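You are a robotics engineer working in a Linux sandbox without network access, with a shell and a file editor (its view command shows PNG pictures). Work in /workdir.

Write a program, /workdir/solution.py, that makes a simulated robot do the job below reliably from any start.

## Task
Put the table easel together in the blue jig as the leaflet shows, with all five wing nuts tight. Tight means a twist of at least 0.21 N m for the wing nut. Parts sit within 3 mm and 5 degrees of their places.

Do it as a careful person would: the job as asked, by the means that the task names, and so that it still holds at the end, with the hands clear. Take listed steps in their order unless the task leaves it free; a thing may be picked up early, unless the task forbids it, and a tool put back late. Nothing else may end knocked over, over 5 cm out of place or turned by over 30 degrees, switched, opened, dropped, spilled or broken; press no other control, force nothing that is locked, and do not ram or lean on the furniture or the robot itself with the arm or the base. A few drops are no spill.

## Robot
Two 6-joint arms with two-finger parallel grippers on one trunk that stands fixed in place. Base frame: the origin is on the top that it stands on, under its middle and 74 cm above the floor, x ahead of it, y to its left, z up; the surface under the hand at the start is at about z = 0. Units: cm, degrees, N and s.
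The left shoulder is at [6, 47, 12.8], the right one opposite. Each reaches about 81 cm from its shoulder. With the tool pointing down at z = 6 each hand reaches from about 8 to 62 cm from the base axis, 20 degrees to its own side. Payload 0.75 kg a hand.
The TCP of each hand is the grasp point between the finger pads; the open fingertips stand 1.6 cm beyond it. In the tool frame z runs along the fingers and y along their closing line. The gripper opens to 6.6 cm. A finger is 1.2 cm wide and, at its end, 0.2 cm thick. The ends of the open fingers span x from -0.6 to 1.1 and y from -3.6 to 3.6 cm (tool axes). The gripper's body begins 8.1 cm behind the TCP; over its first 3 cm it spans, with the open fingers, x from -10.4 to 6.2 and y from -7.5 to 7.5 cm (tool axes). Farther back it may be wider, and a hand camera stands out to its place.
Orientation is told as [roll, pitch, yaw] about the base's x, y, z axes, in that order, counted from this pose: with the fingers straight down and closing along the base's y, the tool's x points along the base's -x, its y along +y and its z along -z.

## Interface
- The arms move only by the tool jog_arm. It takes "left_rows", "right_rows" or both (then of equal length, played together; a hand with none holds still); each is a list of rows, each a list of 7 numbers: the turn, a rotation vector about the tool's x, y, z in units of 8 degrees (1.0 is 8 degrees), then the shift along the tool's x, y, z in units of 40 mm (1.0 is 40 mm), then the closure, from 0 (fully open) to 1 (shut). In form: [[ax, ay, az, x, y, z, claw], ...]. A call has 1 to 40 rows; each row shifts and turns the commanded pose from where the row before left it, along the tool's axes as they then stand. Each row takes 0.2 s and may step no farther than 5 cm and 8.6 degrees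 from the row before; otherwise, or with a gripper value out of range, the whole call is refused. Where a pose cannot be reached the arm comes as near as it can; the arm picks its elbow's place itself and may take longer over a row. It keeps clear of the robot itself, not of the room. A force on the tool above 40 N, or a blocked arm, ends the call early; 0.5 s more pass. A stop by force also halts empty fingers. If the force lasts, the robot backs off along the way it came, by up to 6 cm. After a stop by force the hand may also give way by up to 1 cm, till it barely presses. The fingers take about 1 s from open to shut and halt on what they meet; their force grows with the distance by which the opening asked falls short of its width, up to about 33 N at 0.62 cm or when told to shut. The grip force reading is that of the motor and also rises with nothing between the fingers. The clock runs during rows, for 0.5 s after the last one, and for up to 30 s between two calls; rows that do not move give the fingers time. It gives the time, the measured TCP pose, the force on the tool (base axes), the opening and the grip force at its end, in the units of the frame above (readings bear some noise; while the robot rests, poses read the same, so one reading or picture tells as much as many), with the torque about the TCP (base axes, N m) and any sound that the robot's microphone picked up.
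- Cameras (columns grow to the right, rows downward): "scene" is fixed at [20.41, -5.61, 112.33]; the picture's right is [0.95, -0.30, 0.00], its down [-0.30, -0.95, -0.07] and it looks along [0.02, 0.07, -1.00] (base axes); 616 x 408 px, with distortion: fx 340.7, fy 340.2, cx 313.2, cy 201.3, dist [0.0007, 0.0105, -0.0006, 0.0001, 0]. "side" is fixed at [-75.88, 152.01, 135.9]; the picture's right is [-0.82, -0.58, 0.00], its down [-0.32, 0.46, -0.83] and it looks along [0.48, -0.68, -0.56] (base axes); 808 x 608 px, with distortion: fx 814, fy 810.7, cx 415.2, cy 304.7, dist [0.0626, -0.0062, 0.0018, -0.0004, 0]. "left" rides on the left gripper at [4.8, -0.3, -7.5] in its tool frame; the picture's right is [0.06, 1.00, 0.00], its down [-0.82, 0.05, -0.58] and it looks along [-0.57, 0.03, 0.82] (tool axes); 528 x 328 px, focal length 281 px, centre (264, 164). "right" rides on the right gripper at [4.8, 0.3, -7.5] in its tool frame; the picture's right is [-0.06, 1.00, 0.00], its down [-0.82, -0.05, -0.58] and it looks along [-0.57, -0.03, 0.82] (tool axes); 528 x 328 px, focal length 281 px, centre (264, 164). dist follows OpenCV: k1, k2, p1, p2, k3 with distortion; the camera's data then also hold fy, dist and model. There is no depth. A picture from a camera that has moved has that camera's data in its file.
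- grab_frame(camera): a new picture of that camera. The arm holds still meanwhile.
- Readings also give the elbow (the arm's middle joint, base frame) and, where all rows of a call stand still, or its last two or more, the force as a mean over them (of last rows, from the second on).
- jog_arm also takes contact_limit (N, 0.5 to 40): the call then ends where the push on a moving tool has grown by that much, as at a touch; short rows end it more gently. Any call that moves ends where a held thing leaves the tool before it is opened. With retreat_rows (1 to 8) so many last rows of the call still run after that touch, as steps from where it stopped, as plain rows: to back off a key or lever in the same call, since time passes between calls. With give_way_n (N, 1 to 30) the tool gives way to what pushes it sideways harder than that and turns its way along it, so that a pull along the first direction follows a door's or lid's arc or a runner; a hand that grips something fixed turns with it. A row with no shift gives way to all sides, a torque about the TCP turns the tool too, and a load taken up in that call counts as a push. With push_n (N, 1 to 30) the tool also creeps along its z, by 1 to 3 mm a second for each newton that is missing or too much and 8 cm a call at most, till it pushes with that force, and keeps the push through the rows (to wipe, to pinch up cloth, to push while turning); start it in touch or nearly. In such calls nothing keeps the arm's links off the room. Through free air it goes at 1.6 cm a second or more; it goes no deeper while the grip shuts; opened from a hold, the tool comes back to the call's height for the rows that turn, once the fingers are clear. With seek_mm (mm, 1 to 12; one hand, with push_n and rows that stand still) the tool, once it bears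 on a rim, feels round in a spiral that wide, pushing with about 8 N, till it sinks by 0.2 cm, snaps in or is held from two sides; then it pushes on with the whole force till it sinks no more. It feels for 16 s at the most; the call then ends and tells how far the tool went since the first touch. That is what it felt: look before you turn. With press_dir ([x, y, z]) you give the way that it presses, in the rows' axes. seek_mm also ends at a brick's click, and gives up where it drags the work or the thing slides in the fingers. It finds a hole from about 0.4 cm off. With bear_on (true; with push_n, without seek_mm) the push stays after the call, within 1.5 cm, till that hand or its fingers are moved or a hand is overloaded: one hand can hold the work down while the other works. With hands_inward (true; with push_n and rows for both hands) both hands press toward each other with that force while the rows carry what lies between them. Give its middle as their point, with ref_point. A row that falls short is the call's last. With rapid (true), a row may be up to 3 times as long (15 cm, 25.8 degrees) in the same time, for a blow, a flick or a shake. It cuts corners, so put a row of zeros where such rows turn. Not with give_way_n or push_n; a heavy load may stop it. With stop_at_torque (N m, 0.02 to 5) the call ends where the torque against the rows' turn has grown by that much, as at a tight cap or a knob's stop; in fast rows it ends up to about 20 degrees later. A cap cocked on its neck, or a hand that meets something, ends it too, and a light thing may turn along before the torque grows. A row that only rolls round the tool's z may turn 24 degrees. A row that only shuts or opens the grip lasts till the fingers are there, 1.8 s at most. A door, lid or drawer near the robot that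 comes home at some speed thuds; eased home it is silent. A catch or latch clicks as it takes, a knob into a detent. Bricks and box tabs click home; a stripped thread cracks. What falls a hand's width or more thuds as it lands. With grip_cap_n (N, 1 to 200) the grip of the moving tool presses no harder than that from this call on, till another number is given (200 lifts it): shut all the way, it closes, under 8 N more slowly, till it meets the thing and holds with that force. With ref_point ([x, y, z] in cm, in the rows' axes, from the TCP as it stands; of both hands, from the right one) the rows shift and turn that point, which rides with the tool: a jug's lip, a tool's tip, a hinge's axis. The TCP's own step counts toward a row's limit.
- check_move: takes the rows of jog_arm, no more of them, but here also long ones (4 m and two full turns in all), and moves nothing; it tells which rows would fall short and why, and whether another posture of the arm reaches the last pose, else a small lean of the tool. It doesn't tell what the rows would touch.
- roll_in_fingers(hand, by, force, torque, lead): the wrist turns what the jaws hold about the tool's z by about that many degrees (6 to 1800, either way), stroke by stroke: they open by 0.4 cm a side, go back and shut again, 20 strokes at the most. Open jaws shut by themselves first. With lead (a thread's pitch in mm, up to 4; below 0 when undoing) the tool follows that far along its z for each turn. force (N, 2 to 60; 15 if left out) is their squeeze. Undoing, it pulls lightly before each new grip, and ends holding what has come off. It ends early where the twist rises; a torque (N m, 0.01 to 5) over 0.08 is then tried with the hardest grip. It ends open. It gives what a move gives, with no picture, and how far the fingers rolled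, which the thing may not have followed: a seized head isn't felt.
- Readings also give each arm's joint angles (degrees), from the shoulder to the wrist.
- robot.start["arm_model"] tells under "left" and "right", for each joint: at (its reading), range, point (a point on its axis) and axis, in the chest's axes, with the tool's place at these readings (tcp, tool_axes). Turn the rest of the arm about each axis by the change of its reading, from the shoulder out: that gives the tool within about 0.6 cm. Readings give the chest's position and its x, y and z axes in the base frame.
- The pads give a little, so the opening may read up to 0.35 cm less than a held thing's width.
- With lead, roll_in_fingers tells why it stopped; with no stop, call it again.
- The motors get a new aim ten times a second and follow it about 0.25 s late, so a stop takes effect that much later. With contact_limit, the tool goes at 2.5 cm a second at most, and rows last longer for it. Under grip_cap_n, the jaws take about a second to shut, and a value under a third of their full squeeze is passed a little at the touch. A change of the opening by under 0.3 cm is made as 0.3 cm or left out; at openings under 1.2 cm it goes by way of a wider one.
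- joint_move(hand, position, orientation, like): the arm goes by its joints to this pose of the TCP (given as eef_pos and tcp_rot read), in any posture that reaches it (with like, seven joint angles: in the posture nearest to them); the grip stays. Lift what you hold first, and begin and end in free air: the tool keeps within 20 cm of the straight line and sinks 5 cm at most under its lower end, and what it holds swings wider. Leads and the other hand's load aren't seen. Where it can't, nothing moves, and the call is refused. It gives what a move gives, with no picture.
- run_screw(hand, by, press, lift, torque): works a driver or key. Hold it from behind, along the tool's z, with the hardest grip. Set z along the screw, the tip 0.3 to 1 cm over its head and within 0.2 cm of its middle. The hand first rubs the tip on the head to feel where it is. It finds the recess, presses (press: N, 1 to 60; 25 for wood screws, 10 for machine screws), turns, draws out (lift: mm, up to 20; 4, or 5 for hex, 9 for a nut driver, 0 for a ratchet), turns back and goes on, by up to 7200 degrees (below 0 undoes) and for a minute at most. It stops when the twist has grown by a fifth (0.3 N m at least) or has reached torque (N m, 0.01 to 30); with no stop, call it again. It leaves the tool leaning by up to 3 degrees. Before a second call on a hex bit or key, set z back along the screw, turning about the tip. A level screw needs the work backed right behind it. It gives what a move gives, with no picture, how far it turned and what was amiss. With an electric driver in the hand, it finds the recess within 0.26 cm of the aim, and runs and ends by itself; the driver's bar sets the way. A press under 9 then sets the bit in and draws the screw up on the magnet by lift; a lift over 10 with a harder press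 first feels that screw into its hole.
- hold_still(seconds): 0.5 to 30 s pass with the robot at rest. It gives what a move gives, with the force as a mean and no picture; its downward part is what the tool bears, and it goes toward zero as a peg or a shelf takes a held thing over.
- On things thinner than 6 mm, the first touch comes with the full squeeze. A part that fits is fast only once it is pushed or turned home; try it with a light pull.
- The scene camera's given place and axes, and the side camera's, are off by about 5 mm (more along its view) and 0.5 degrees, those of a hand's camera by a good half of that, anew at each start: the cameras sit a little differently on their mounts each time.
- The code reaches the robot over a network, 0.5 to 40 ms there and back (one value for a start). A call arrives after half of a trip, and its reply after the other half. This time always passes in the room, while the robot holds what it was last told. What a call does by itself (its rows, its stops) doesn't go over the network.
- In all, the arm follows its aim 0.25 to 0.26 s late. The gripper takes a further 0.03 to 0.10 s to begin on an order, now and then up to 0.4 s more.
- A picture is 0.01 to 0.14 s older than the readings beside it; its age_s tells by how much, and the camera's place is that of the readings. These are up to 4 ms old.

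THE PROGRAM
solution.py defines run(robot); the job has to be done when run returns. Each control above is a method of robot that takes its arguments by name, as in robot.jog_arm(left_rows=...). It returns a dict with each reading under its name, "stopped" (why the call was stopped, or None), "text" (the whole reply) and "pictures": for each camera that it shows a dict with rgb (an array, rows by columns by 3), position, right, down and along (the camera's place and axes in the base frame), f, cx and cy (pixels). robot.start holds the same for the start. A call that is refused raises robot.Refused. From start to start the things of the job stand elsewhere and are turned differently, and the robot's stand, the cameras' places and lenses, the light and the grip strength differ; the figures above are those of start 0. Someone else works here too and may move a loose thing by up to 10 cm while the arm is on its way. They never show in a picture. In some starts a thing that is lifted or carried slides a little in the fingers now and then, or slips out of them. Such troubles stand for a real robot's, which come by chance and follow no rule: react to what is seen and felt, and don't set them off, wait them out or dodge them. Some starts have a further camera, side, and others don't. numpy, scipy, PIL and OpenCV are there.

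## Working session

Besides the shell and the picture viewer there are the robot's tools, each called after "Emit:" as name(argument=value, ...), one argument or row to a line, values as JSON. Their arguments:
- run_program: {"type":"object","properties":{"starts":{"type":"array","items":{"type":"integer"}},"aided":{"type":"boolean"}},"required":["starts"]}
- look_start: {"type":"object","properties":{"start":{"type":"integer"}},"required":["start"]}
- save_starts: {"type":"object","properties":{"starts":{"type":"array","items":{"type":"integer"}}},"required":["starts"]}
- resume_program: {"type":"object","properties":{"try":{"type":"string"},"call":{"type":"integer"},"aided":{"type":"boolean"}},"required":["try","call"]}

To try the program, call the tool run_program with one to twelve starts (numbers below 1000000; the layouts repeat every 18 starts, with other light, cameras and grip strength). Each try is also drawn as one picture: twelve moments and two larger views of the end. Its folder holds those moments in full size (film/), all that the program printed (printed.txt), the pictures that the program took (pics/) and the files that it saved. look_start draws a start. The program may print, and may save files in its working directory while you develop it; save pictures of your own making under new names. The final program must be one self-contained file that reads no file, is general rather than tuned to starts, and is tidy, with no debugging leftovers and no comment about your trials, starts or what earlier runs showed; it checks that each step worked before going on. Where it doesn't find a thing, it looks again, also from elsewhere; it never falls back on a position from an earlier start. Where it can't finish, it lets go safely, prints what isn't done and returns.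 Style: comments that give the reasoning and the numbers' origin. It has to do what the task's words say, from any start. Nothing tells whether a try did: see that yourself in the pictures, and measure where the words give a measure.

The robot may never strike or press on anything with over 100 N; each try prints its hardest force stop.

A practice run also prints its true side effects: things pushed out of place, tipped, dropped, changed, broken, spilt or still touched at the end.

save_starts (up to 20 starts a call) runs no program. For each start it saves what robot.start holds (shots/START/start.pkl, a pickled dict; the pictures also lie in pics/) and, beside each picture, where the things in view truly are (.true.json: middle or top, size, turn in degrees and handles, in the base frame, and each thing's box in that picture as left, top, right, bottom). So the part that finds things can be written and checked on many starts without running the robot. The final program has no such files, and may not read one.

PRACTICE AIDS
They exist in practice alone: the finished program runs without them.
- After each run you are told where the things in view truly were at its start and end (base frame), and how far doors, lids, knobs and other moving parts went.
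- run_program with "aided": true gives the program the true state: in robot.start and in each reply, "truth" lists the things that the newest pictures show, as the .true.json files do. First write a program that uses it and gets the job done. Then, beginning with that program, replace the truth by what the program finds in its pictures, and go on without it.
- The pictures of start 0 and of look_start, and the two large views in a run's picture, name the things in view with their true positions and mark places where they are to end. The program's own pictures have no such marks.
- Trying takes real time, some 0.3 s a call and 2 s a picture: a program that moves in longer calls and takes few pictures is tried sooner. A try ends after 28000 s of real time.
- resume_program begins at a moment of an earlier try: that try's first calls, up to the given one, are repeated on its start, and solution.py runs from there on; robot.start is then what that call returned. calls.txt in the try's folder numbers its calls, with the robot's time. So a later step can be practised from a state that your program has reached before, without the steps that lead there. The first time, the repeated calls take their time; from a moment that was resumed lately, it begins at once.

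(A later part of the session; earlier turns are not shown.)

```bash
cd /workdir && cat src/50*
```

```text
# ------------------------------------------------------------------ handling

def grasp(point, yaw, lean=0):
    """The tool's pose in a part's frame: the middle of the fingertips at point, the camera looking toward yaw.

    A negative lean (degrees, about the closing line) lowers the camera's side of the hand."""
    R = hanging(yaw) @ turn(Y * lean * DEG)
    return pose(np.asarray(point, float) - R @ (TIP_X, 0, TIP), R)


def raised(T, height):
    return moved(T, Z * height)


CARRY = 8.8      # a carried part's underside stays this high: above the tallest stud with its nut


class Hold:
    """One way to hold a part: the arm, the tool's pose G in the part's frame, and the openings before and after."""

    def __init__(self, arm, G, width, opening):
        self.arm, self.G, self.width, self.opening = arm, G, width, opening


class Bench:
    """Both arms, and what is known of the things around them."""

    def __init__(self, robot):
        self.room = Room()
        self.right, self.left = self.arms = [Arm(robot, side, self.room) for side in ("right", "left")]
        self.jig, self.built, self.loose, self.boards = None, [], [], []
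        self.busy = set(self.arms)

    @property
    def world(self):
        return [self.jig] + self.built + self.loose + self.boards

    def use(self, arm):
        """Send the other arm out of the way, to a place over its own side of the table."""
        for other in self.busy - {arm}:
            s = np.sign(SHOULDER[other.side][1])
            other.travel(pose((30, s * 36, 24), hanging(-s * 20 * DEG)), 20)
        self.busy = {arm}
        return arm

    # -------------------------------------------------------------- looking

    def calibrate(self, arm):
        """Look at the jig from six sides, to find the errors of this arm's joints and camera."""
        self.use(arm).grip(OPEN)
        known, s = self.jig is not None, np.sign(SHOULDER[arm.side][1])
        middle = np.array([30, -4, PLATE])
        views = [arm.glance(middle, 36, arm.bearing(middle), row=130)]
        arm.calibrate_mount(views)
        seen = find_jig(views[0])
        fit = Fit([(views[0], seen)], [], (2, 2, 2, 4, 4, 4), (20, 16, 12, 10, 8, 6, 4, 3, 2, 2))
        sightings = [(views[0], seen.T, fit.information)]
        if not known:
            self.jig = Thing("jig", seen.T)
        arm.calibrate_joints(sightings, self.jig, known)
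        for x, y, distance, swing, pitch, roll in ((7, 5, 21, -55, 0, 0), (6, -2, 24, 10, -20, 0), (-7, -4, 23, -25, 0, 20),
                                                   (-7, 6, 20, 60, 0, 0), (0, 6, 24, 140, 15, -15)):
            if not known:
                self.room.jig = self.jig.T[:2, 3]
            point = app(self.jig.T, (x, s * y, 2))
            views.append(arm.glance(point, distance, arm.bearing(point) - s * swing * DEG, pitch, roll))
            seen = Thing("jig", self.jig.T)
            fit = Fit([(views[-1], seen)], [], (1, 1, 1, 2, 2, 2), (14, 10, 8, 6, 4, 3, 2, 2))
            if fit.score > 0.5:
                sightings.append((views[-1], seen.T, fit.information))
                arm.calibrate_joints(sightings, self.jig, known)
        arm.calibrate_mount(views)
        arm.calibrate_joints(sightings, self.jig, known)

    def sight_jig(self, view):
        """The rigid step that takes the jig, with all that is built in it, to where this view shows it.

        It is mostly this posture's share of the calibration error. A step too
        large for that means that the jig has slid, and its place is updated."""
        group = [self.jig] + self.built
        for doubt, radii in (((0.15, 0.15, 0.1, 0.1, 0.1, 0.3), (8, 6, 4, 3, 2, 2)),
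                             ((1, 1, 0.1, 0.1, 0.1, 3), (24, 20, 14, 10, 6, 4, 3, 2))):
            seen = [Thing(thing.kind, thing.T) for thing in group]
            fit = Fit([(view, thing) for thing in seen], seen + self.loose + self.boards, doubt, radii)
            if fit.score > 0.55:
                break
        note("jig", None, view, fit, moved=gap(seen[0].T, self.jig.T))
        if fit.score < 0.45:
            return np.eye(4)
        flat = level(*seen[0].T[:2, 3], 0, heading(seen[0].T[:3, 0]))
        if norm(app(flat, self.jig.shape.corners) - self.jig.corners).max() > 0.5:
            slide = flat @ inv(self.jig.T)
            for thing in group:
                thing.T = slide @ thing.T
        return seen[0].T @ inv(self.jig.T)

    def feel_hold(self, view, hold, part):
        """Measure how the part sits between the fingers. The pads fix it across; it may have slid or tipped along them."""
        part.T = view.tool @ inv(hold.G)
        fit = Fit([(view, part)], self.world, (0.3, 0.05, 0.15, 0.7, 2, 0.7), (12, 8, 6, 4, 3, 2), view.tool[:3, :3])
        hold.G = inv(part.T) @ view.tool
        return fit

    # -------------------------------------------------------------- planning

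    def near(self, point, reach, part):
        return [thing for thing in self.world if thing is not part and norm(thing.middle - point) < thing.shape.radius + reach]

    def clearance(self, T, openings, part):
        """The fingers' least distance from everything but the part."""
        points = app(T, np.vstack([blade_points(opening) for opening in openings]))
        return min([points[:, 2].min()] + [thing.distance(points).min() for thing in self.near(T[:3, 3], 7, part)])

    def strain(self, arm, T, lift):
        """How awkward it is for the arm to work at T and up to lift above it; infinite where it cannot."""
        if not (arm.reaches(T) and arm.reaches(raised(T, lift), 2)):
            return np.inf
        q = arm.joints(T)
        return 2 * (np.maximum(0, 1 - np.minimum(q - LOWEST, HIGHEST - q) / (25 * DEG)) ** 2).sum()

    def holds(self, part, start, grasps, arms):
        """The ways to take the part at start, each with its cost."""
        ways = []
        for G, width, cost in grasps:
            strains = [(self.strain(arm, start @ G, 5), arm) for arm in arms]
            if min(strain for strain, _ in strains) < np.inf:
                room, opening = max((min(self.clearance(start @ G, (width, width + play), part), 0.2) + 0.05 * play, width + play)
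                                    for play in (0.8, 1.2, 1.8))
                ways += [(cost + strain + 10 * (0.3 - room), Hold(arm, G, width, opening))
                         for strain, arm in strains if strain < np.inf]
        return sorted(ways, key=lambda way: way[0])

    def best_move(self, ways, goals):
        """The cheapest (cost, hold, goal) of these ways to hold a part and these places to bring it to."""
        best = np.inf, None, None
        for cost, hold in ways:
            for goal in goals if cost < best[0] else ():
                total = cost + self.strain(hold.arm, goal @ hold.G, 4)
                if total < best[0]:
                    best = total, hold, goal
        return best

    def resting_pose(self, part, x, y, yaw, margin=1.5):
        """The part lying level with its middle at (x, y), if that spot bears it on both sides and has nothing in the way."""
        low, high = part.shape.corners.min(0), part.shape.corners.max(0)
        T = level(x, y, 0, yaw) @ pose(-part.shape.middle * (1, 1, 0))
        own = np.array(box(np.arange(low[0] - margin, high[0] + margin, 0.4), np.linspace(low[1] - margin, high[1] + margin, 9), (0,)))
        points = app(T, own)
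        heights = np.max([np.zeros(len(own))] + [thing.height_over(points) for thing in self.near(np.array([x, y, 0]), part.shape.radius + 3, part)], 0)
        bearing = own[heights > heights.max() - 0.15] - part.shape.middle
        spread = np.minimum(0.25 * (high - low), 3)[:2]
        if (bearing[:, :2].min(0) < -spread).all() and (bearing[:, :2].max(0) > spread).all() and self.room.holds(points + Z * 1.1):
            return raised(T, heights.max())
        return None

    # -------------------------------------------------------------- taking and setting down

    def pick(self, hold, part):
        arm = self.use(hold.arm)
        arm.claw = 1 - hold.opening / OPEN
        arm.travel(raised(part.T @ hold.G, 4.5), CARRY + 3)
        view = arm.see()
        before = part.T
        fit = Fit([(view, part)], self.world, (0.5, 0.5, 0.15, 1, 1, 2), (20, 14, 10, 6, 4, 3, 2, 2))
        note("pick", part, view, fit, moved=gap(part.T, before))
        T = part.T @ hold.G
        short = arm.sink(T, 0.5, 0.2)
        arm.grip(0)
        note("gripped", short=short, opening=arm.opening, miss=arm.miss(T))
        # The pads turn the part square to themselves and take it to the middle; the rest stays as it was.
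        slip = gap(inv(T) @ arm.T, np.eye(4))
        hold.G = hold.G @ moved(np.eye(4), slip * (1, 0, 1, 0, 1, 0))
        arm.withdraw(3)

    def carry(self, hold, part, goal):
        """Bring the held part to goal, low over everything else, turning it where there is room."""
        arm = hold.arm
        here, there = arm.as_true(arm.aim), goal @ hold.G
        corners = app(inv(hold.G), part.shape.corners)
        height = CARRY + max(T[2, 3] - app(T, corners)[:, 2].min() for T in (here, there))
        start, end = (raised(T, max(0, height - T[2, 3])) for T in (here, there))
        yard = np.r_[self.room.jig[0] - 3, np.sign(SHOULDER[arm.side][1]) * 18, height]
        for route in ([start, end], [start, pose(yard, start[:3, :3]), pose(yard, end[:3, :3]), end]):
            aims = [arm.as_read(T) for T in route]
            swept = [arm.as_true(T) for a, b in zip(aims[1:], aims) for T in arm.way(b, a, 3)]
            if all(self.room.holds(app(T, corners)) for T in swept):
                break
        arm.go(*route, there, step=2.5)

    def sighted(self, hold, part, seat):
        """The tool pose that puts the held part in its seat (a pose in the jig's frame), by a new picture of both."""
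        view = hold.arm.see()
        G = hold.G
        fit = self.feel_hold(view, hold, part)
        note("held", part, view, fit, G=gap(inv(hold.G), inv(G)))
        return self.sight_jig(view) @ self.jig.T @ seat @ hold.G

    def set_down(self, hold, part, seat, depth):
        """Lower the held part into its seat; depth is how far it sinks once it meets its studs or guides."""
        arm = hold.arm
        self.carry(hold, part, raised(self.jig.T @ seat, depth + 3))
        for attempt in range(6):
            arm.sink(raised(self.sighted(hold, part, seat), depth + 1), 0, 0.3)
            T = self.sighted(hold, part, seat)
            short = arm.sink(raised(T, -0.2), depth + 0.2, 0.09) - 0.2
            note("lowered", short=short, miss=arm.miss(T), force=arm.force)
            if short < max(0.45, depth - 1):
                break
            arm.withdraw(depth + 3.5 - short)
        arm.grip(hold.width + 1.2)
        part.T = self.jig.T @ seat
        arm.withdraw(4)

    def move(self, hold, part, goal):
        """Lay a loose part somewhere else."""
        self.pick(hold, part)
        self.carry(hold, part, raised(goal, 2))
        short = hold.arm.sink(raised(goal, -0.2) @ hold.G, 0.2, 0.3)
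        hold.arm.grip(hold.width + 1.2)
        part.T = raised(hold.arm.T @ inv(hold.G), 0.2 - short)
        note("laid", short=short)
        hold.arm.withdraw(3)


# ------------------------------------------------------------------ the job

WIDTH = {"ledge": 2.0, "head rail": 2.2, "leg": 2.0, "mast": 2.2, "prop": 1.8}


def grasps_across(part, places, yaws, leans):
    """Grasps across a rail or slat as (pose, width, cost); the first place and an upright hand are best."""
    tip = 1.9 if part.kind == "ledge" else 0.25
    return [(grasp((x, 0, tip + 0.008 * abs(lean)), yaw, lean), WIDTH[part.kind], 0.1 * abs(x - places[0]) + (lean / 40) ** 2)
            for x in places for yaw in yaws for lean in leans]


class Job(Bench):
    def part(self, kind, among):
        return next(thing for thing in among if thing.kind == kind)

    def stud(self, kind, side):
        """The foot of a rail's peg: side is 1 for the left one, 0 for the middle one and -1 for the right one."""
        rail = self.part(kind, self.built)
        spacing, height = (LEDGE_STUD, LEDGE_HEIGHT) if kind == "ledge" else (HEAD_STUD, RAIL_HEIGHT)
        return app(rail.T, (side * spacing * np.sign(rail.T[:3, 0] @ self.jig.T[:3, 1]), 0, height))

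    def slat_seat(self, side, lift=0):
        head, foot = self.stud("head rail", side), self.stud("ledge", side)
        return raised(level(*head, heading(head - foot)), lift)

    def bring_in_reach(self, part, grasps, goals):
        """Lay the part where one hand can take it on to its seat; the other hand may do that."""
        middle = part.shape.middle[0]
        ways = self.holds(part, part.T, grasps_across(part, middle + np.array([0, -3, 3, -6, 6, -9]), (0, np.pi), (0, -15, 15, -30)), self.arms)
        best = np.inf, None, None
        for x, y in ((0, 0), (-19, 0), (-21, 0), (0, 25), (0, 35)):
            for yaw in (90, -90) if y == 0 else (0, 90, 180, -90):
                spot = self.resting_pose(part, *app(self.jig.T, (x, y, 0))[:2], heading(self.jig.T[:3, 0]) + yaw * DEG)
                if spot is not None:
                    cost, hold, _ = self.best_move(ways, [spot])
                    if cost < best[0]:
                        cost += self.best_move(self.holds(part, spot, grasps, self.arms), goals)[0]
                        if cost < best[0]:
                            best = cost, hold, spot
        note("stage", part, cost=best[0], at=app(inv(self.jig.T) @ best[2], part.shape.middle), arm=best[1].arm.side)
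        self.move(best[1], part, best[2])

    def build(self, part, grasps, goals, depth):
        """Take a part to one of the goals, and count it as built."""
        for _ in range(2):
            cost, hold, goal = self.best_move(self.holds(part, part.T, grasps, self.arms), goals)
            if cost < 4:
                break
            self.bring_in_reach(part, grasps, goals)
        note("plan", part, cost=cost, at=hold.G[:3, 3], z=hold.G[:3, 2], open=hold.opening, arm=hold.arm.side)
        own = inv(self.jig.T) @ goal
        self.pick(hold, part)
        self.set_down(hold, part, own, depth)
        self.inspect(hold.arm, part, own)
        self.loose.remove(part)
        self.built.append(part)

    def inspect(self, arm, part, own):
        """Measure a part just built against the jig, from two sides."""
        arm.claw = 0
        views = []
        for x in (-0.3, 0.3):
            point = app(part.T, part.shape.middle + X * x * 2 * part.shape.radius)
            views.append(arm.glance(point, 20, arm.bearing(point) + x * 2, 10, row=80))
        for view in views:
            view.T = inv(self.sight_jig(view)) @ view.T
        part.T = self.jig.T @ own
        fit = Fit([(view, part) for view in views], self.world, (0.2, 0.2, 0.3, 1, 2, 1), (10, 6, 4, 3, 2, 2))
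        note("placed", part, views[0], fit, off=gap(part.T, self.jig.T @ own))
        part.T = self.jig.T @ own

    def rails(self):
        for kind, x, z in (("ledge", LEDGE_X, PLATE), ("head rail", HEAD_X, RISER)):
            part = self.part(kind, self.loose)
            grasps = [g for yaw, s in ((0, 1), (np.pi, -1))
                      for g in grasps_across(part, s * np.array([1.0, -0.5, 2.5]), (yaw,), (0, -10, 10, -20, 20, -30))]
            self.build(part, grasps, [self.jig.T @ level(x, 0, z, s * 90 * DEG) for s in (1, -1)], 0.9)

    def slat(self, kind, side):
        part = min((thing for thing in self.loose if thing.kind == kind), key=lambda thing: thing.middle[1])
        places = {"leg": LEG_HOLE + np.array([2.5, 1.5, 4]), "mast": MAST_HOLE + np.array([2.5, 1.5, 4]), "prop": (-10, -12, -8, -14)}[kind]
        lift = SLAT if kind == "prop" else 0
        depth = (LONG_STUD if side == 0 else STUD) - lift
        self.build(part, grasps_across(part, places, (0,), (0, -10, 10, -20)), [self.slat_seat(side, lift)], depth)
```

```bash
cd /workdir && cat dev/d.py dev/logw.py dev/off.py dev/dry.py dev/vw.py
```

```text
import os,time
np.set_printoptions(precision=2,suppress=True,linewidth=220)
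_notes=open('notes.txt','w'); _B=[None]; _n=[0]
NAME={'picture ledge':'ledge','head rail':'head rail','easel leg':'leg','easel mast':'mast','hinged prop':'prop','thick washer':'washer','wing nut':'nut','rail board':'rail board','leg board':'leg board','easel jig':'jig'}
def _fmt(k,v):
    if isinstance(v,np.ndarray) and v.shape==(6,): v=np.r_[v[:3],v[3:]/DEG]
    if isinstance(v,np.ndarray): return k+'='+','.join(f'{x:.2f}' for x in v.ravel())
    return f'{k}={v:.2f}' if isinstance(v,float) else f'{k}={v}'
def note(what,part=None,view=None,fit=None,**kw):
    s=f'[{Logged.calls}|{Logged.clock:.0f}s] {what} '+(part.kind+' ' if part else '')
    if fit is not None: s+=f'{fit.score:.2f}/{fit.count} '
    if view is not None:
        _n[0]+=1; s+=f'#{_n[0]} '; b=_B[0]
        pickle.dump((view.rgb,view.opening,view.T,view.tool,view.f,view.centre,[(t.kind,t.T,t is part) for t in b.world]),open(f'v{_n[0]:03d}.pkl','wb'))
    _notes.write(s+' '.join(_fmt(k,v) for k,v in kw.items())+'\n'); _notes.flush()
def true_things(truth,jigT):
    j=[t for t in truth if t['name']=='easel jig'][0]; C=jigT@inv(level(*j['centre'][:2],0,(j['yaw']+90)*DEG)); out=[]
    for t in truth:
        k=NAME.get(t['name'])
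        if not k or k=='jig': continue
        yaw=(t['yaw']+(0 if k in('ledge','head rail','nut','washer') else 90))*DEG; R=turn(Z*yaw)
        if k=='nut' or t['tilt']>60: R=R@turn(X*t['tilt']*DEG)
        m=SHAPES[k].middle.copy()
        if k=='prop': m=np.array([-1.02,0,.4])
        if k=='rail board': m[2]=.95
        out.append(Thing(k,C@pose(np.array(t['centre'])-R@m,R)))
    return out
def layout_truth(n):
    import json,glob
    T={}
    for f in glob.glob(f'/workdir/shots/{n}/pics/000_*.true.json'):
        for t in json.load(open(f))['things']: T[t['name'],tuple(t['centre'])]=t
    if n==7:
        for t in pickle.load(open('/workdir/dev/truth7.pkl','rb')): T[t['name'],tuple(t['centre'])]=t
    if not any(k[0]=='easel jig' for k in T): T[0]=dict(name='easel jig',yaw=-90,tilt=0,centre=(35.5,-6.6,2) if n in(2,3,7,16) else (35.5,-1.6,2) if n in(4,13,15,17) else (25.5,-6.6,2) if n in(9,10,14) else (30.5,-1.6,2))
    return list(T.values())
def seed(b,robot):
    th=true_things(layout_truth(int(os.getcwd().split('start')[-1].split('_')[0])%18),b.jig.T)
    b.boards=[t for t in th if 'board' in t.kind]; b.loose=[t for t in th if 'board' not in t.kind]
def checkpoint(b,name):
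    st={k:v for k,v in b.__dict__.items() if k not in('arms','left','right','busy','room')}
    st['_arms']={a.side:{k:v for k,v in a.__dict__.items() if k not in('robot','room')} for a in b.arms}; st['_busy']=[a.side for a in b.busy]; st['_room']=b.room.jig
    def enc(v):
        if isinstance(v,Thing): return ('Thing',id(v),v.kind,v.T)
        if isinstance(v,list): return [enc(x) for x in v]
        if isinstance(v,dict): return {k:enc(x) for k,x in v.items()}
        return v
    pickle.dump(enc(st),open(f'ck_{name}.pkl','wb')); note('CHECKPOINT '+name)
def restore(b,path):
    seen={}
    def dec(v):
        if isinstance(v,tuple) and len(v)==4 and isinstance(v[0],str) and v[0]=='Thing': return seen.setdefault(v[1],Thing(v[2],v[3]))
        if isinstance(v,list): return [dec(x) for x in v]
        if isinstance(v,dict): return {k:dec(x) for k,x in v.items()}
        return v
    st=dec(pickle.load(open(path,'rb')))
    for a in b.arms: a.__dict__.update(st['_arms'][a.side])
    b.busy={a for a in b.arms if a.side in st['_busy']}; b.room.jig=st['_room']
    b.__dict__.update({k:v for k,v in st.items() if k[0]!='_'})
def run(robot):
    import traceback
    if not {'left','right'}<=set(robot.start.get('pictures',{})): robot.start['pictures']=pickle.load(open('/workdir/shots/0/start.pkl','rb'))['pictures']
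    robot=Logged(robot); b=_B[0]=Job(robot); t0=time.time()
    try: main(b,robot)
    except Exception: _notes.write(traceback.format_exc(limit=-3))
    note('end',real=time.time()-t0)
def tr(name,near,r=3):
    for t in Logged.last.get('truth') or []:
        if t['name']==name and norm(np.array(t['centre'][:2])-near[:2])<r: return f"{t['centre']}y{t['yaw']}t{t['tilt']}".replace(' ','')
def nominal(b):
    for t in b.built:
        if t.kind in('ledge','head rail'):
            x,z=(LEDGE_X,PLATE) if t.kind=='ledge' else (HEAD_X,RISER); t.T=level(x,0,z,90*DEG)
    J=level(*b.jig.T[:2,3],0,heading(b.jig.T[:3,0])); old=b.jig.T; b.jig.T=J
    for t in b.built:
        if t.kind in('ledge','head rail'): t.T=J@t.T
    for t in b.built:
        if t.kind in('leg','mast','prop'): t.T=b.slat_seat(int(np.sign(round(app(inv(J),t.T[:3,3])[1]/4))),SLAT*(t.kind=='prop'))
def truth_now(b,kind):
    n=int(os.getcwd().split('start')[-1].split('_')[0])%18
    j=[t for t in layout_truth(n) if t['name']=='easel jig']
    return [t for t in true_things(j+[t for t in Logged.last.get('truth') or [] if t['name']!='easel jig'],b.jig.T) if t.kind==kind]
class Logged:
    """Development only: records every call and reply."""
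    calls = 0; clock = 0
    def __init__(s, robot):
        s._r = robot; s.start = robot.start; s.Refused = robot.Refused
        s._f = open('log.pkl', 'wb'); s._put('start', {}, robot.start)
    def _put(s, name, kw, r):
        r = dict(r)
        if 'pictures' in r: r['pictures'] = {c: {k: v for k, v in p.items() if k != 'rgb'} for c, p in r['pictures'].items()}
        pickle.dump((name, kw, r), s._f); s._f.flush()
    def note(s, name, **kw): s._put('note', {'name': name}, kw)
    def __getattr__(s, name):
        fn = getattr(s._r, name)
        def call(**kw):
            r = fn(**kw); Logged.calls += 1; Logged.clock = r.get('clock', Logged.clock); Logged.last = r; s._put(name, kw, r); return r
        return call
import sys,glob,os; sys.path.insert(0,'/workdir/dev')
os.environ['OMP_NUM_THREADS']='1'
from core import *
import rl,pickle,time
np.set_printoptions(precision=2,suppress=True,linewidth=200)
SURV=['/workdir/runs/009_start7']+sorted(glob.glob('/workdir/runs/010_*'),key=lambda s:int(s.split('start')[1]))
def fake(run):
    L=rl.load(run); st=L[0][2]
    for p in st['pictures'].values(): p['rgb']=np.zeros((328,528,3),np.uint8)
    class Rb: start=st
    room=Room(); A={s:Arm(Rb,s,room) for s in ('left','right')}
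    V={'left':[],'right':[]}; truth={}
    for p in rl.pics(run):
        if p['side'] not in A: continue
        p['rgb']=rl.rgb(p); v=View(p,p['last'][p['side']+'_opening']); v.id=p['id']; v.truth=p['truth']; A[p['side']].settle_view(v); V[p['side']].append(v)
        for t in p['truth'] or []: truth[(t['name'],tuple(np.round(t['centre'])))]=t
    return A,V,list(truth.values())
def draw(view,things,world=None,s=2,found=None):
    im=cv2.resize(view.rgb[...,::-1],None,fx=s,fy=s,interpolation=cv2.INTER_CUBIC)
    for t in things:
        o=Outline(view,t,world if world is not None else things)
        if not len(o.points): continue
        miss,w,_,P=o.measure(3)
        for u,m,ww,pl in zip((view.pixel(P)+.5)*s-.5,miss,w,o.plain):
            cv2.circle(im,(int(round(u[0]*16)),int(round(u[1]*16))),12,(0,255,0) if abs(m)<1 and ww>.25 else (255,128,0) if pl else (0,0,255),-1,cv2.LINE_AA,4)
    return im
def grid(ims,cols,out='/workdir/v/a.png'):
    h=max(i.shape[0] for i in ims); w=max(i.shape[1] for i in ims); M=np.zeros((-(-len(ims)//cols)*h,cols*w,3),np.uint8)
    for k,i in enumerate(ims): M[k//cols*h:k//cols*h+i.shape[0],k%cols*w:k%cols*w+i.shape[1]]=i
    cv2.imwrite(out,M)
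NAME={'picture ledge':'ledge','head rail':'head rail','easel leg':'leg','easel mast':'mast','hinged prop':'prop','thick washer':'washer','wing nut':'nut','rail board':'rail board','leg board':'leg board','easel jig':'jig'}
def true_things(truth,jigT):
    j=[t for t in truth if t['name']=='easel jig'][0]; C=jigT@inv(level(*j['centre'][:2],0,(j['yaw']+90)*DEG)); out=[]
    for t in truth:
        k=NAME.get(t['name'])
        if not k: continue
        yaw=(t['yaw']+(0 if k in('ledge','head rail','nut','washer') else 90))*DEG; R=turn(Z*yaw)
        if k=='nut' or t['tilt']>60: R=R@turn(X*t['tilt']*DEG)
        m=SHAPES[k].middle.copy()
        if k=='prop': m=np.array([-1.02,0,.4])
        if k=='rail board': m[2]=.95
        th=Thing(k,C@pose(np.array(t['centre'])-R@m,R)); th.tilt=t['tilt']; out.append(th)
    return out
def calibrated(run):
    A,V,truth=fake(run); cal,J=pickle.load(open('/workdir/dev/cal.pkl','rb'))[run]
    for s in A:
        A[s].offsets,A[s].shift,A[s].mount=cal[s]
        for v in V[s]: A[s].settle_view(v)
    return A,V,true_things(truth,J),Thing('jig',J)
def crop(view,point,things,world=None,half=2.4,size=240,text='',dots=True):
    c=view.pixel(point); h=view.f*half/app(inv(view.T),point)[2]; s=size/2/h
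    im=cv2.warpAffine(view.rgb[...,::-1],np.array([[-s,0,size/2+s*c[0]],[0,-s,size/2+s*c[1]]]),(size,size),flags=cv2.INTER_CUBIC)
    for t in things if dots else []:
        o=Outline(view,t,world if world is not None else things)
        if not len(o.points): continue
        miss,w,_,P=o.measure(3)
        for u,m,ww,pl in zip(size/2-(view.pixel(P)-c)*s,miss,w,o.plain):
            cv2.circle(im,(int(round(u[0]*16)),int(round(u[1]*16))),16,(0,255,0) if abs(m)<1 and ww>.25 else (255,128,0) if pl else (0,0,255),-1,cv2.LINE_AA,4)
    cv2.putText(im,text,(3,12),0,.4,(0,255,255)); return im
def geofit(make,p,sets,rs,sig=0.3,doubt=(.3,.3,.3,10,10,10)):
    """sets: list of (thing, [views], world); each view gets its own small shift."""
    from scipy.spatial import cKDTree
    p=np.array(p,float); p0=p.copy()
    for r in rs:
        sh=make(p); key=lambda s:np.c_[s.edges[:,:3],0.2*(s.edges[:,6:9]+s.edges[:,9:12]),s.owner]; D=[]
        for e in np.eye(len(p)):
            s1=make(p+1e-4*e); d,i=cKDTree(key(s1)).query(key(sh)); dd=(s1.edges[i,:3]-sh.edges[:,:3])/1e-4; dd[d>1e-3]=0; D.append(dd)
        D=np.array(D); H=np.eye(len(p))/sig**2; b=H@(p0-p); tot=[]
        for th,vs,W in sets:
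            th.shape=sh; Fit([(v,th) for v in vs],W,doubt,(r,r)); n=len(p); N=n+6+3*len(vs); rows=[]
            for k,v in enumerate(vs):
                o=Outline(v,th,W)
                if not len(o.points): continue
                m,w,g,P=o.measure(r); J=np.zeros((len(m),N)); J[:,:n]=np.einsum('kij,ij->ik',D[:,o.index]@th.T[:3,:3].T,g); J[:,n:n+3]=g; J[:,n+3:n+6]=np.cross(P-th.middle,g); J[:,n+6+3*k:n+9+3*k]=-g; rows.append((J,m,w))
            J,m,w0=map(np.concatenate,zip(*rows)); Pr=np.diag(np.r_[np.full(n,1e4),1/(np.array(doubt)*[1,1,1,DEG,DEG,DEG])**2,np.full(3*len(vs),1/.04**2)]); d=np.zeros(N)
            for _ in range(4): w=w0/(1+((m-J@d)*4/r)**2); d=np.linalg.solve(Pr+(J.T*w)@J,(J.T*w)@m)
            Pr[:n,:n]=0; A=Pr+(J.T*w)@J; g=(J.T*w)@m; K=A[:n,n:]@np.linalg.inv(A[n:,n:]); H+=A[:n,:n]-K@A[n:,:n]; b+=g[:n]-K@g[n:]
            th.T=moved(th.T,d[n:n+6],th.middle)
            for k,v in enumerate(vs): v.T=moved(v.T,d[n+6+3*k:n+9+3*k])
            tot.append((abs(m-J@d)<.7)[w0>.2].mean())
        p+=np.linalg.solve(H,b); print(r,np.mean(tot).round(2),np.round(p,2))
    return p
"""offline planning check with true layouts"""
import os,sys,json,pickle,time
os.environ['OMP_NUM_THREADS']='1'; os.chdir('/tmp')
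exec(open('/workdir/dev/core.py').read()); exec(open('/workdir/dev/logw.py').read()); exec(open('/workdir/dev/d.py').read())
def note(what,part=None,view=None,fit=None,**kw): print('  ',what,part.kind if part else '',' '.join(_fmt(k,v) for k,v in kw.items()))
def make(n):
    class Rb: start=pickle.load(open(f'/workdir/shots/{n}/start.pkl','rb'))
    b=Job(Rb); T={}
    T=dict(enumerate(layout_truth(n)))
    j=[t for t in T.values() if t['name']=='easel jig'][0]; b.jig=Thing('jig',level(*j['centre'][:2],0)); b.room.jig=b.jig.T[:2,3]
    th=true_things(list(T.values()),b.jig.T); b.boards=[t for t in th if 'board' in t.kind]; b.loose=[t for t in th if 'board' not in t.kind]
    return b
if __name__=='__main__':
  def note(what,part=None,view=None,fit=None,**kw): print(f"{what[0]}:{part.kind[:4]} {kw['arm'][0]}{kw['cost']:.1f}"+(f"@{kw['at'][0]:.0f},{kw['at'][1]:.0f},{kw['at'][2]:.0f}" if what=='stage' else ''),end='  ')
  for n in range(18):
    b=make(n); t0=time.time(); print(n,end=' ')
    b.pick=lambda h,p:None; b.inspect=lambda *a:None
    def sd(h,p,seat,d): p.T=seat()
    def mv(h,p,g): p.T=g
    b.set_down=sd; b.move=mv
    try:
        b.rails(); b.slat('leg',-1); b.slat('leg',1); b.slat('mast',0); b.slat('prop',0)
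    except Exception as e: print(repr(e),end='')
    print(f'{time.time()-t0:.0f}s')
"""vw.py cols scale run:n[,n..][@x0,y0,x1,y1] ...   overlays of noted views (n- = no dots)"""
from off import *
def load(run,n):
    d=glob.glob(f'/workdir/runs/{run}*')[0] if '_' not in run else '/workdir/runs/'+run.replace('_','_start')
    rgb,op,T,tool,f,c,W=pickle.load(open(f'{d}/v{int(n):03d}.pkl','rb'))
    v=View(dict(rgb=rgb,f=f,cx=c[0]+.5,cy=c[1]+.5,position=T[:3,3],right=T[:3,0],down=T[:3,1],along=T[:3,2]),op); v.place(tool,inv(tool)@T)
    Ws=[Thing(k,P) for k,P,_ in W]; part=[t for t,w in zip(Ws,W) if w[2]]
    return v,Ws,part[0] if part else None
if __name__=='__main__':
    cols,s=int(sys.argv[1]),float(sys.argv[2]); ims=[]
    for a in sys.argv[3:]:
        a,_,box_=a.partition('@'); run,ns=a.split(':')
        for n in ns.split(','):
            v,W,p=load(run,n.rstrip('-')); im=draw(v,[] if n[-1]=='-' else W,W,s)
            if box_: x0,y0,x1,y1=(int(float(x)*s) for x in box_.split(',')); im=im[y0:y1,x0:x1].copy()
            cv2.putText(im,run+':'+n,(3,12),0,.45,(0,255,255)); ims.append(im)
    grid(ims,cols)
```

```bash
cd /workdir && for f in e3 e4 e5 e6; do echo "#### $f"; cat dev/$f.py; done; echo; cat dev/t15.py; cat dev/t13.py
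```

```text
#### e3
def main(b,robot):
    restore(b,'/workdir/runs/014_start11/ck_legs.pkl'); nominal(b)
    a=b.use(b.right); a.grip(OPEN)
    nut=[t for t in b.loose if t.kind=='nut' and t.T[2,2]>.9][0]
    for d in (25,12,12,15):
        a.glance(nut.middle,d,a.bearing(nut.middle),5,row=70,floor=10); robot.hold_still(seconds=3); a.see(); nut.T=[t for t in truth_now(b,'nut') if t.T[2,2]>.9][0].T
    vs=[a.glance(nut.middle,15,a.bearing(nut.middle)+s*DEG,5,row=70,floor=10) for s in (-40,50)]
    nut.T=[t for t in truth_now(b,'nut') if t.T[2,2]>.9][0].T
    f=Fit([(v,nut) for v in vs],b.world,(.5,.5,.3,3,3,10),(20,14,10,6,4,3,2,2)); note('nut',nut,vs[1],f,p=nut.middle,tr=tr('wing nut',nut.middle))
    S=b.stud('ledge',-1); top=S+Z*STUD
    ways=b.holds(nut,nut.T,[(grasp((0,0,.15),y,0)@pose((.23,0,0)),1.36,0) for y in (0,np.pi)],[a])
    hold=ways[0][1]; G=hold.G
    b.pick(hold,nut)
    if not 1.1<a.opening<1.5: return
    q=a.joints(pose(top,hanging(0))); want=hanging(0)@turn(Z*(-150*DEG-q[5]))
    goal=pose(top,want@hold.G[:3,:3].T); goal=level(*top,heading(goal[:3,0]))
    seat=inv(b.jig.T)@goal
    b.carry(hold,nut,raised(goal,3))
    a.sink(raised(b.sighted(hold,nut,seat),1),0,.3)
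    T=b.sighted(hold,nut,seat); short=a.sink(raised(T,-.4),.4,.07)-.4
    v=a.see(); note('on',nut,v,short=short,miss=a.miss(T),F=a.force,tr=tr('wing nut',S),q=a.joints(a.T)[3:]*1.0000001,at=inv(hold.G)[:3,3],S=S)
    checkpoint(b,'on')
    for k in range(7):
        st=a.play([a.aim@pose(R=turn(Z*7*DEG*(i+1))) for i in range(6)],1)
        v=a.see(); note('turn',None,v,st=st,miss=a.miss(T)[:3],F=a.force,M=a.torque[2],tr=tr('wing nut',S),q5=a.joints(a.T)[5]/DEG)
    a.grip(4); v=a.see(); note('open',None,v,tr=tr('wing nut',S))
    checkpoint(b,'started')
#### e4
def main(b,robot):
    restore(b,'/workdir/runs/019_start11/ck_on.pkl')
    a=b.right; S=b.stud('ledge',-1); P=S+(-.08,.13,.04+SLAT+.85+TIP)
    def roll(deg,per,**o):
        n=int(np.ceil(abs(deg)/per)); return a.play([a.aim@pose(R=turn(Z*deg*DEG*(i+1)/n)) for i in range(n)],0,**o)
    def q5(): return joints_of(a.side,a.read)[5]/DEG
    def aq5(): return joints_of(a.side,a.aim)[5]/DEG
    def say(w,st=None,pic=True):
        v=a.see() if pic else None
        note(w,None,v,st=st,p=a.T[:3,3]-P,F=a.force,M=a.torque[2],op=a.opening,q5=q5(),tr=tr('wing nut',S-X*.8) if pic else '')
    say('on'); a.nudge(Z*.5); say('eased'); a.grip(4.4); say('open')
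    for k in range(4):
        a.nudge(np.r_[.6*(P-a.T[:3,3]),0,0,0])
        if k: roll(-150-aq5(),24)
        a.grip(1.5); st=roll(70-aq5(),24,stop_at_torque=.15); say('stroke',st)
        if st: break
        a.grip(4.4)
    a.grip(4.4); roll(-220,24); a.grip(0); a.withdraw(1.5); say('pulled')
#### e5
def main(b,robot):
    a=b.right; b.calibrate(a); jx,jy=b.jig.T[:2,3]
    vs=[a.glance((jx+1+6*(-1)**k,jy-y,2),38,-(-90)*DEG,12,0,row=60) for k,y in enumerate((24,31,38,45))]
    c=np.median([np.median(v.tones[v.open,1]) for v in vs])
    for v in vs: v.cast=c
    P=Plan((6,jy-57),(jx+28,jy-8),.25)
    b.boards.append(find_board('rail board',P,vs,b.world)); b.loose+=find_long(['ledge','head rail'],P,vs,b.world,2.0)
    out=[]
    for peak,p,_ in find_lumps(P,vs,b.world):
        if peak<.3 or not b.room.holds(p[None]+Z*2): continue
        try:
            V=[a.glance(p,15,a.bearing(p)+s*DEG,5,row=70,floor=10) for s in ((-45,45) if len(out)%2 else (45,-45))]
        except Trouble as e: note('cannot',e=str(e),p=p); continue
        for v in V: note('nutview',None,v,p=p,peak=peak)
        out.append((p,peak,_n[0],[(t.T) for t in truth_now(b,'nut')]))
        pickle.dump((c,out),open('nuts.pkl','wb'))
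    p=app(b.boards[0].T,STAND)
    for s in (-45,45): note('washerview',None,a.glance(p,15,a.bearing(p)+s*DEG,5,row=70,floor=10),p=p,tr=[t.T[:3,3] for t in truth_now(b,'washer')])
#### e6
def main(b,robot):
    import re
    a=b.right; b.room.jig=np.array([25.5,-60])
    a.go(pose((28,-38,18),hanging(20*DEG)))
    def row(A,B):
        s=inv(A)@B; return [*map(float,np.r_[turn_of(s)/DEG/8,s[:3,3]/4,a.claw])]
    for op,yaw,lean in ((0,0,15),(4,0,15),(4,90,15),(4,45,15),(4,90,30),(6.6,90,15)):
      a.grip(op)
      for z in (.1,1.2,5):
        s=f'op{op} yaw{yaw} lean{lean} z{z}:'
        for az in np.array((-20,0,20,45,60,75,90))*DEG:
            u=np.array([np.cos(az),np.sin(az),0]); R=hanging(az+yaw*DEG,np.cross(Z,u)*lean*DEG)
            P=[pose(SHOULDER['right']*(1,1,0)+u*r+Z*z-R@(0,0,TIP),R) for r in (26,18,10)]
            mids=a.way(a.aim,P[0],20)[2::4]+P
            t=robot.check_move(right_rows=[row(A,B) for A,B in zip([a.aim]+mids,mids)])['text']
            m=re.search(r'short by ([\d.]+) cm and ([\d.]+)',t)
            s+=f' {10+float(m[1]):.1f}'+('' if 'body' in t else '*')+('' if float(m[2])<1 else '!') if m else ' <10'
        note(s)

from off import *
from vw import load
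import re
ims=[]
for d in sorted(glob.glob('/workdir/runs/022_*')):
    run='022_'+d.split('start')[1]
    ns=[int(re.search(r'#(\d+)',l)[1]) for l in open(d+'/notes.txt') if 'washerview' in l]
    V=[load(run,n) for n in ns]; W=V[0][1]; V=[v[0] for v in V]; bd=[t for t in W if t.kind=='rail board'][0]
    w=Thing('washer',bd.T@pose(STAND)); T0=w.T
    f=Fit([(v,w) for v in V],W+[w],(.4,.4,.1,2,2,.1),(14,10,8,6,4,3,2,2)); print(run,round(f.score,2),f.count,gap(w.T,T0)[:3])
    ims+=[crop(v,w.middle,[w],W+[w],size=180,text=run[4:],dots=k) for k,v in enumerate(V)]
grid(ims,8)
from off import *
import core; core.note=lambda *a,**k:None
from vw import load
from multiprocessing import Pool
def one(job):
    run,c,(p,peak,n,T)=job; cv2.setNumThreads(1)
    V=[load(run,n-1),load(run,n)]; W=V[1][1]; V=[v[0] for v in V]
    for v in V: v.cast=c
    t0=time.time(); R=find_nut(p,V,W); T=min(T,key=lambda T:norm(app(T,SHAPES['nut'].middle)-p)) if T else np.eye(4)
    tilt=np.arccos(T[2,2])/DEG
    s=f'{run} t{tilt:.0f} A{R[0][2]:.1f}'
    for sc,ar,_,nut in R:
        low=nut.corners[:,2].min()
        s+=f' | {sc:.2f} {ar:.2f} t{np.arccos(nut.T[2,2])/DEG:.0f} r{np.arcsin(abs(nut.T[2,0]))/DEG:.0f} e{np.arccos(min(1,abs(nut.T[:3,0]@T[:3,0])))/DEG:.0f}'
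    best=max(R,key=lambda r:r[0]+r[1])[3]
    return s+f' low {best.corners[:,2].min():.2f} d{norm(best.middle-app(T,SHAPES["nut"].middle)):.1f}',[crop(v,best.middle,[best],W+[best],size=150,text=run[4:]+f' t{tilt:.0f}') for v in V]
if __name__=='__main__':
    jobs=[]
    for d in sorted(glob.glob('/workdir/runs/022_*')):
        c,out=pickle.load(open(d+'/nuts.pkl','rb')); jobs+=[('022_'+d.split('start')[1],c,o) for o in out]
    t0=time.time(); res=Pool(os.cpu_count()).map(one,jobs); print(time.time()-t0,os.cpu_count())
    for s,_ in res: print(s)
    grid([i for _,ims in res for i in ims],10)
```

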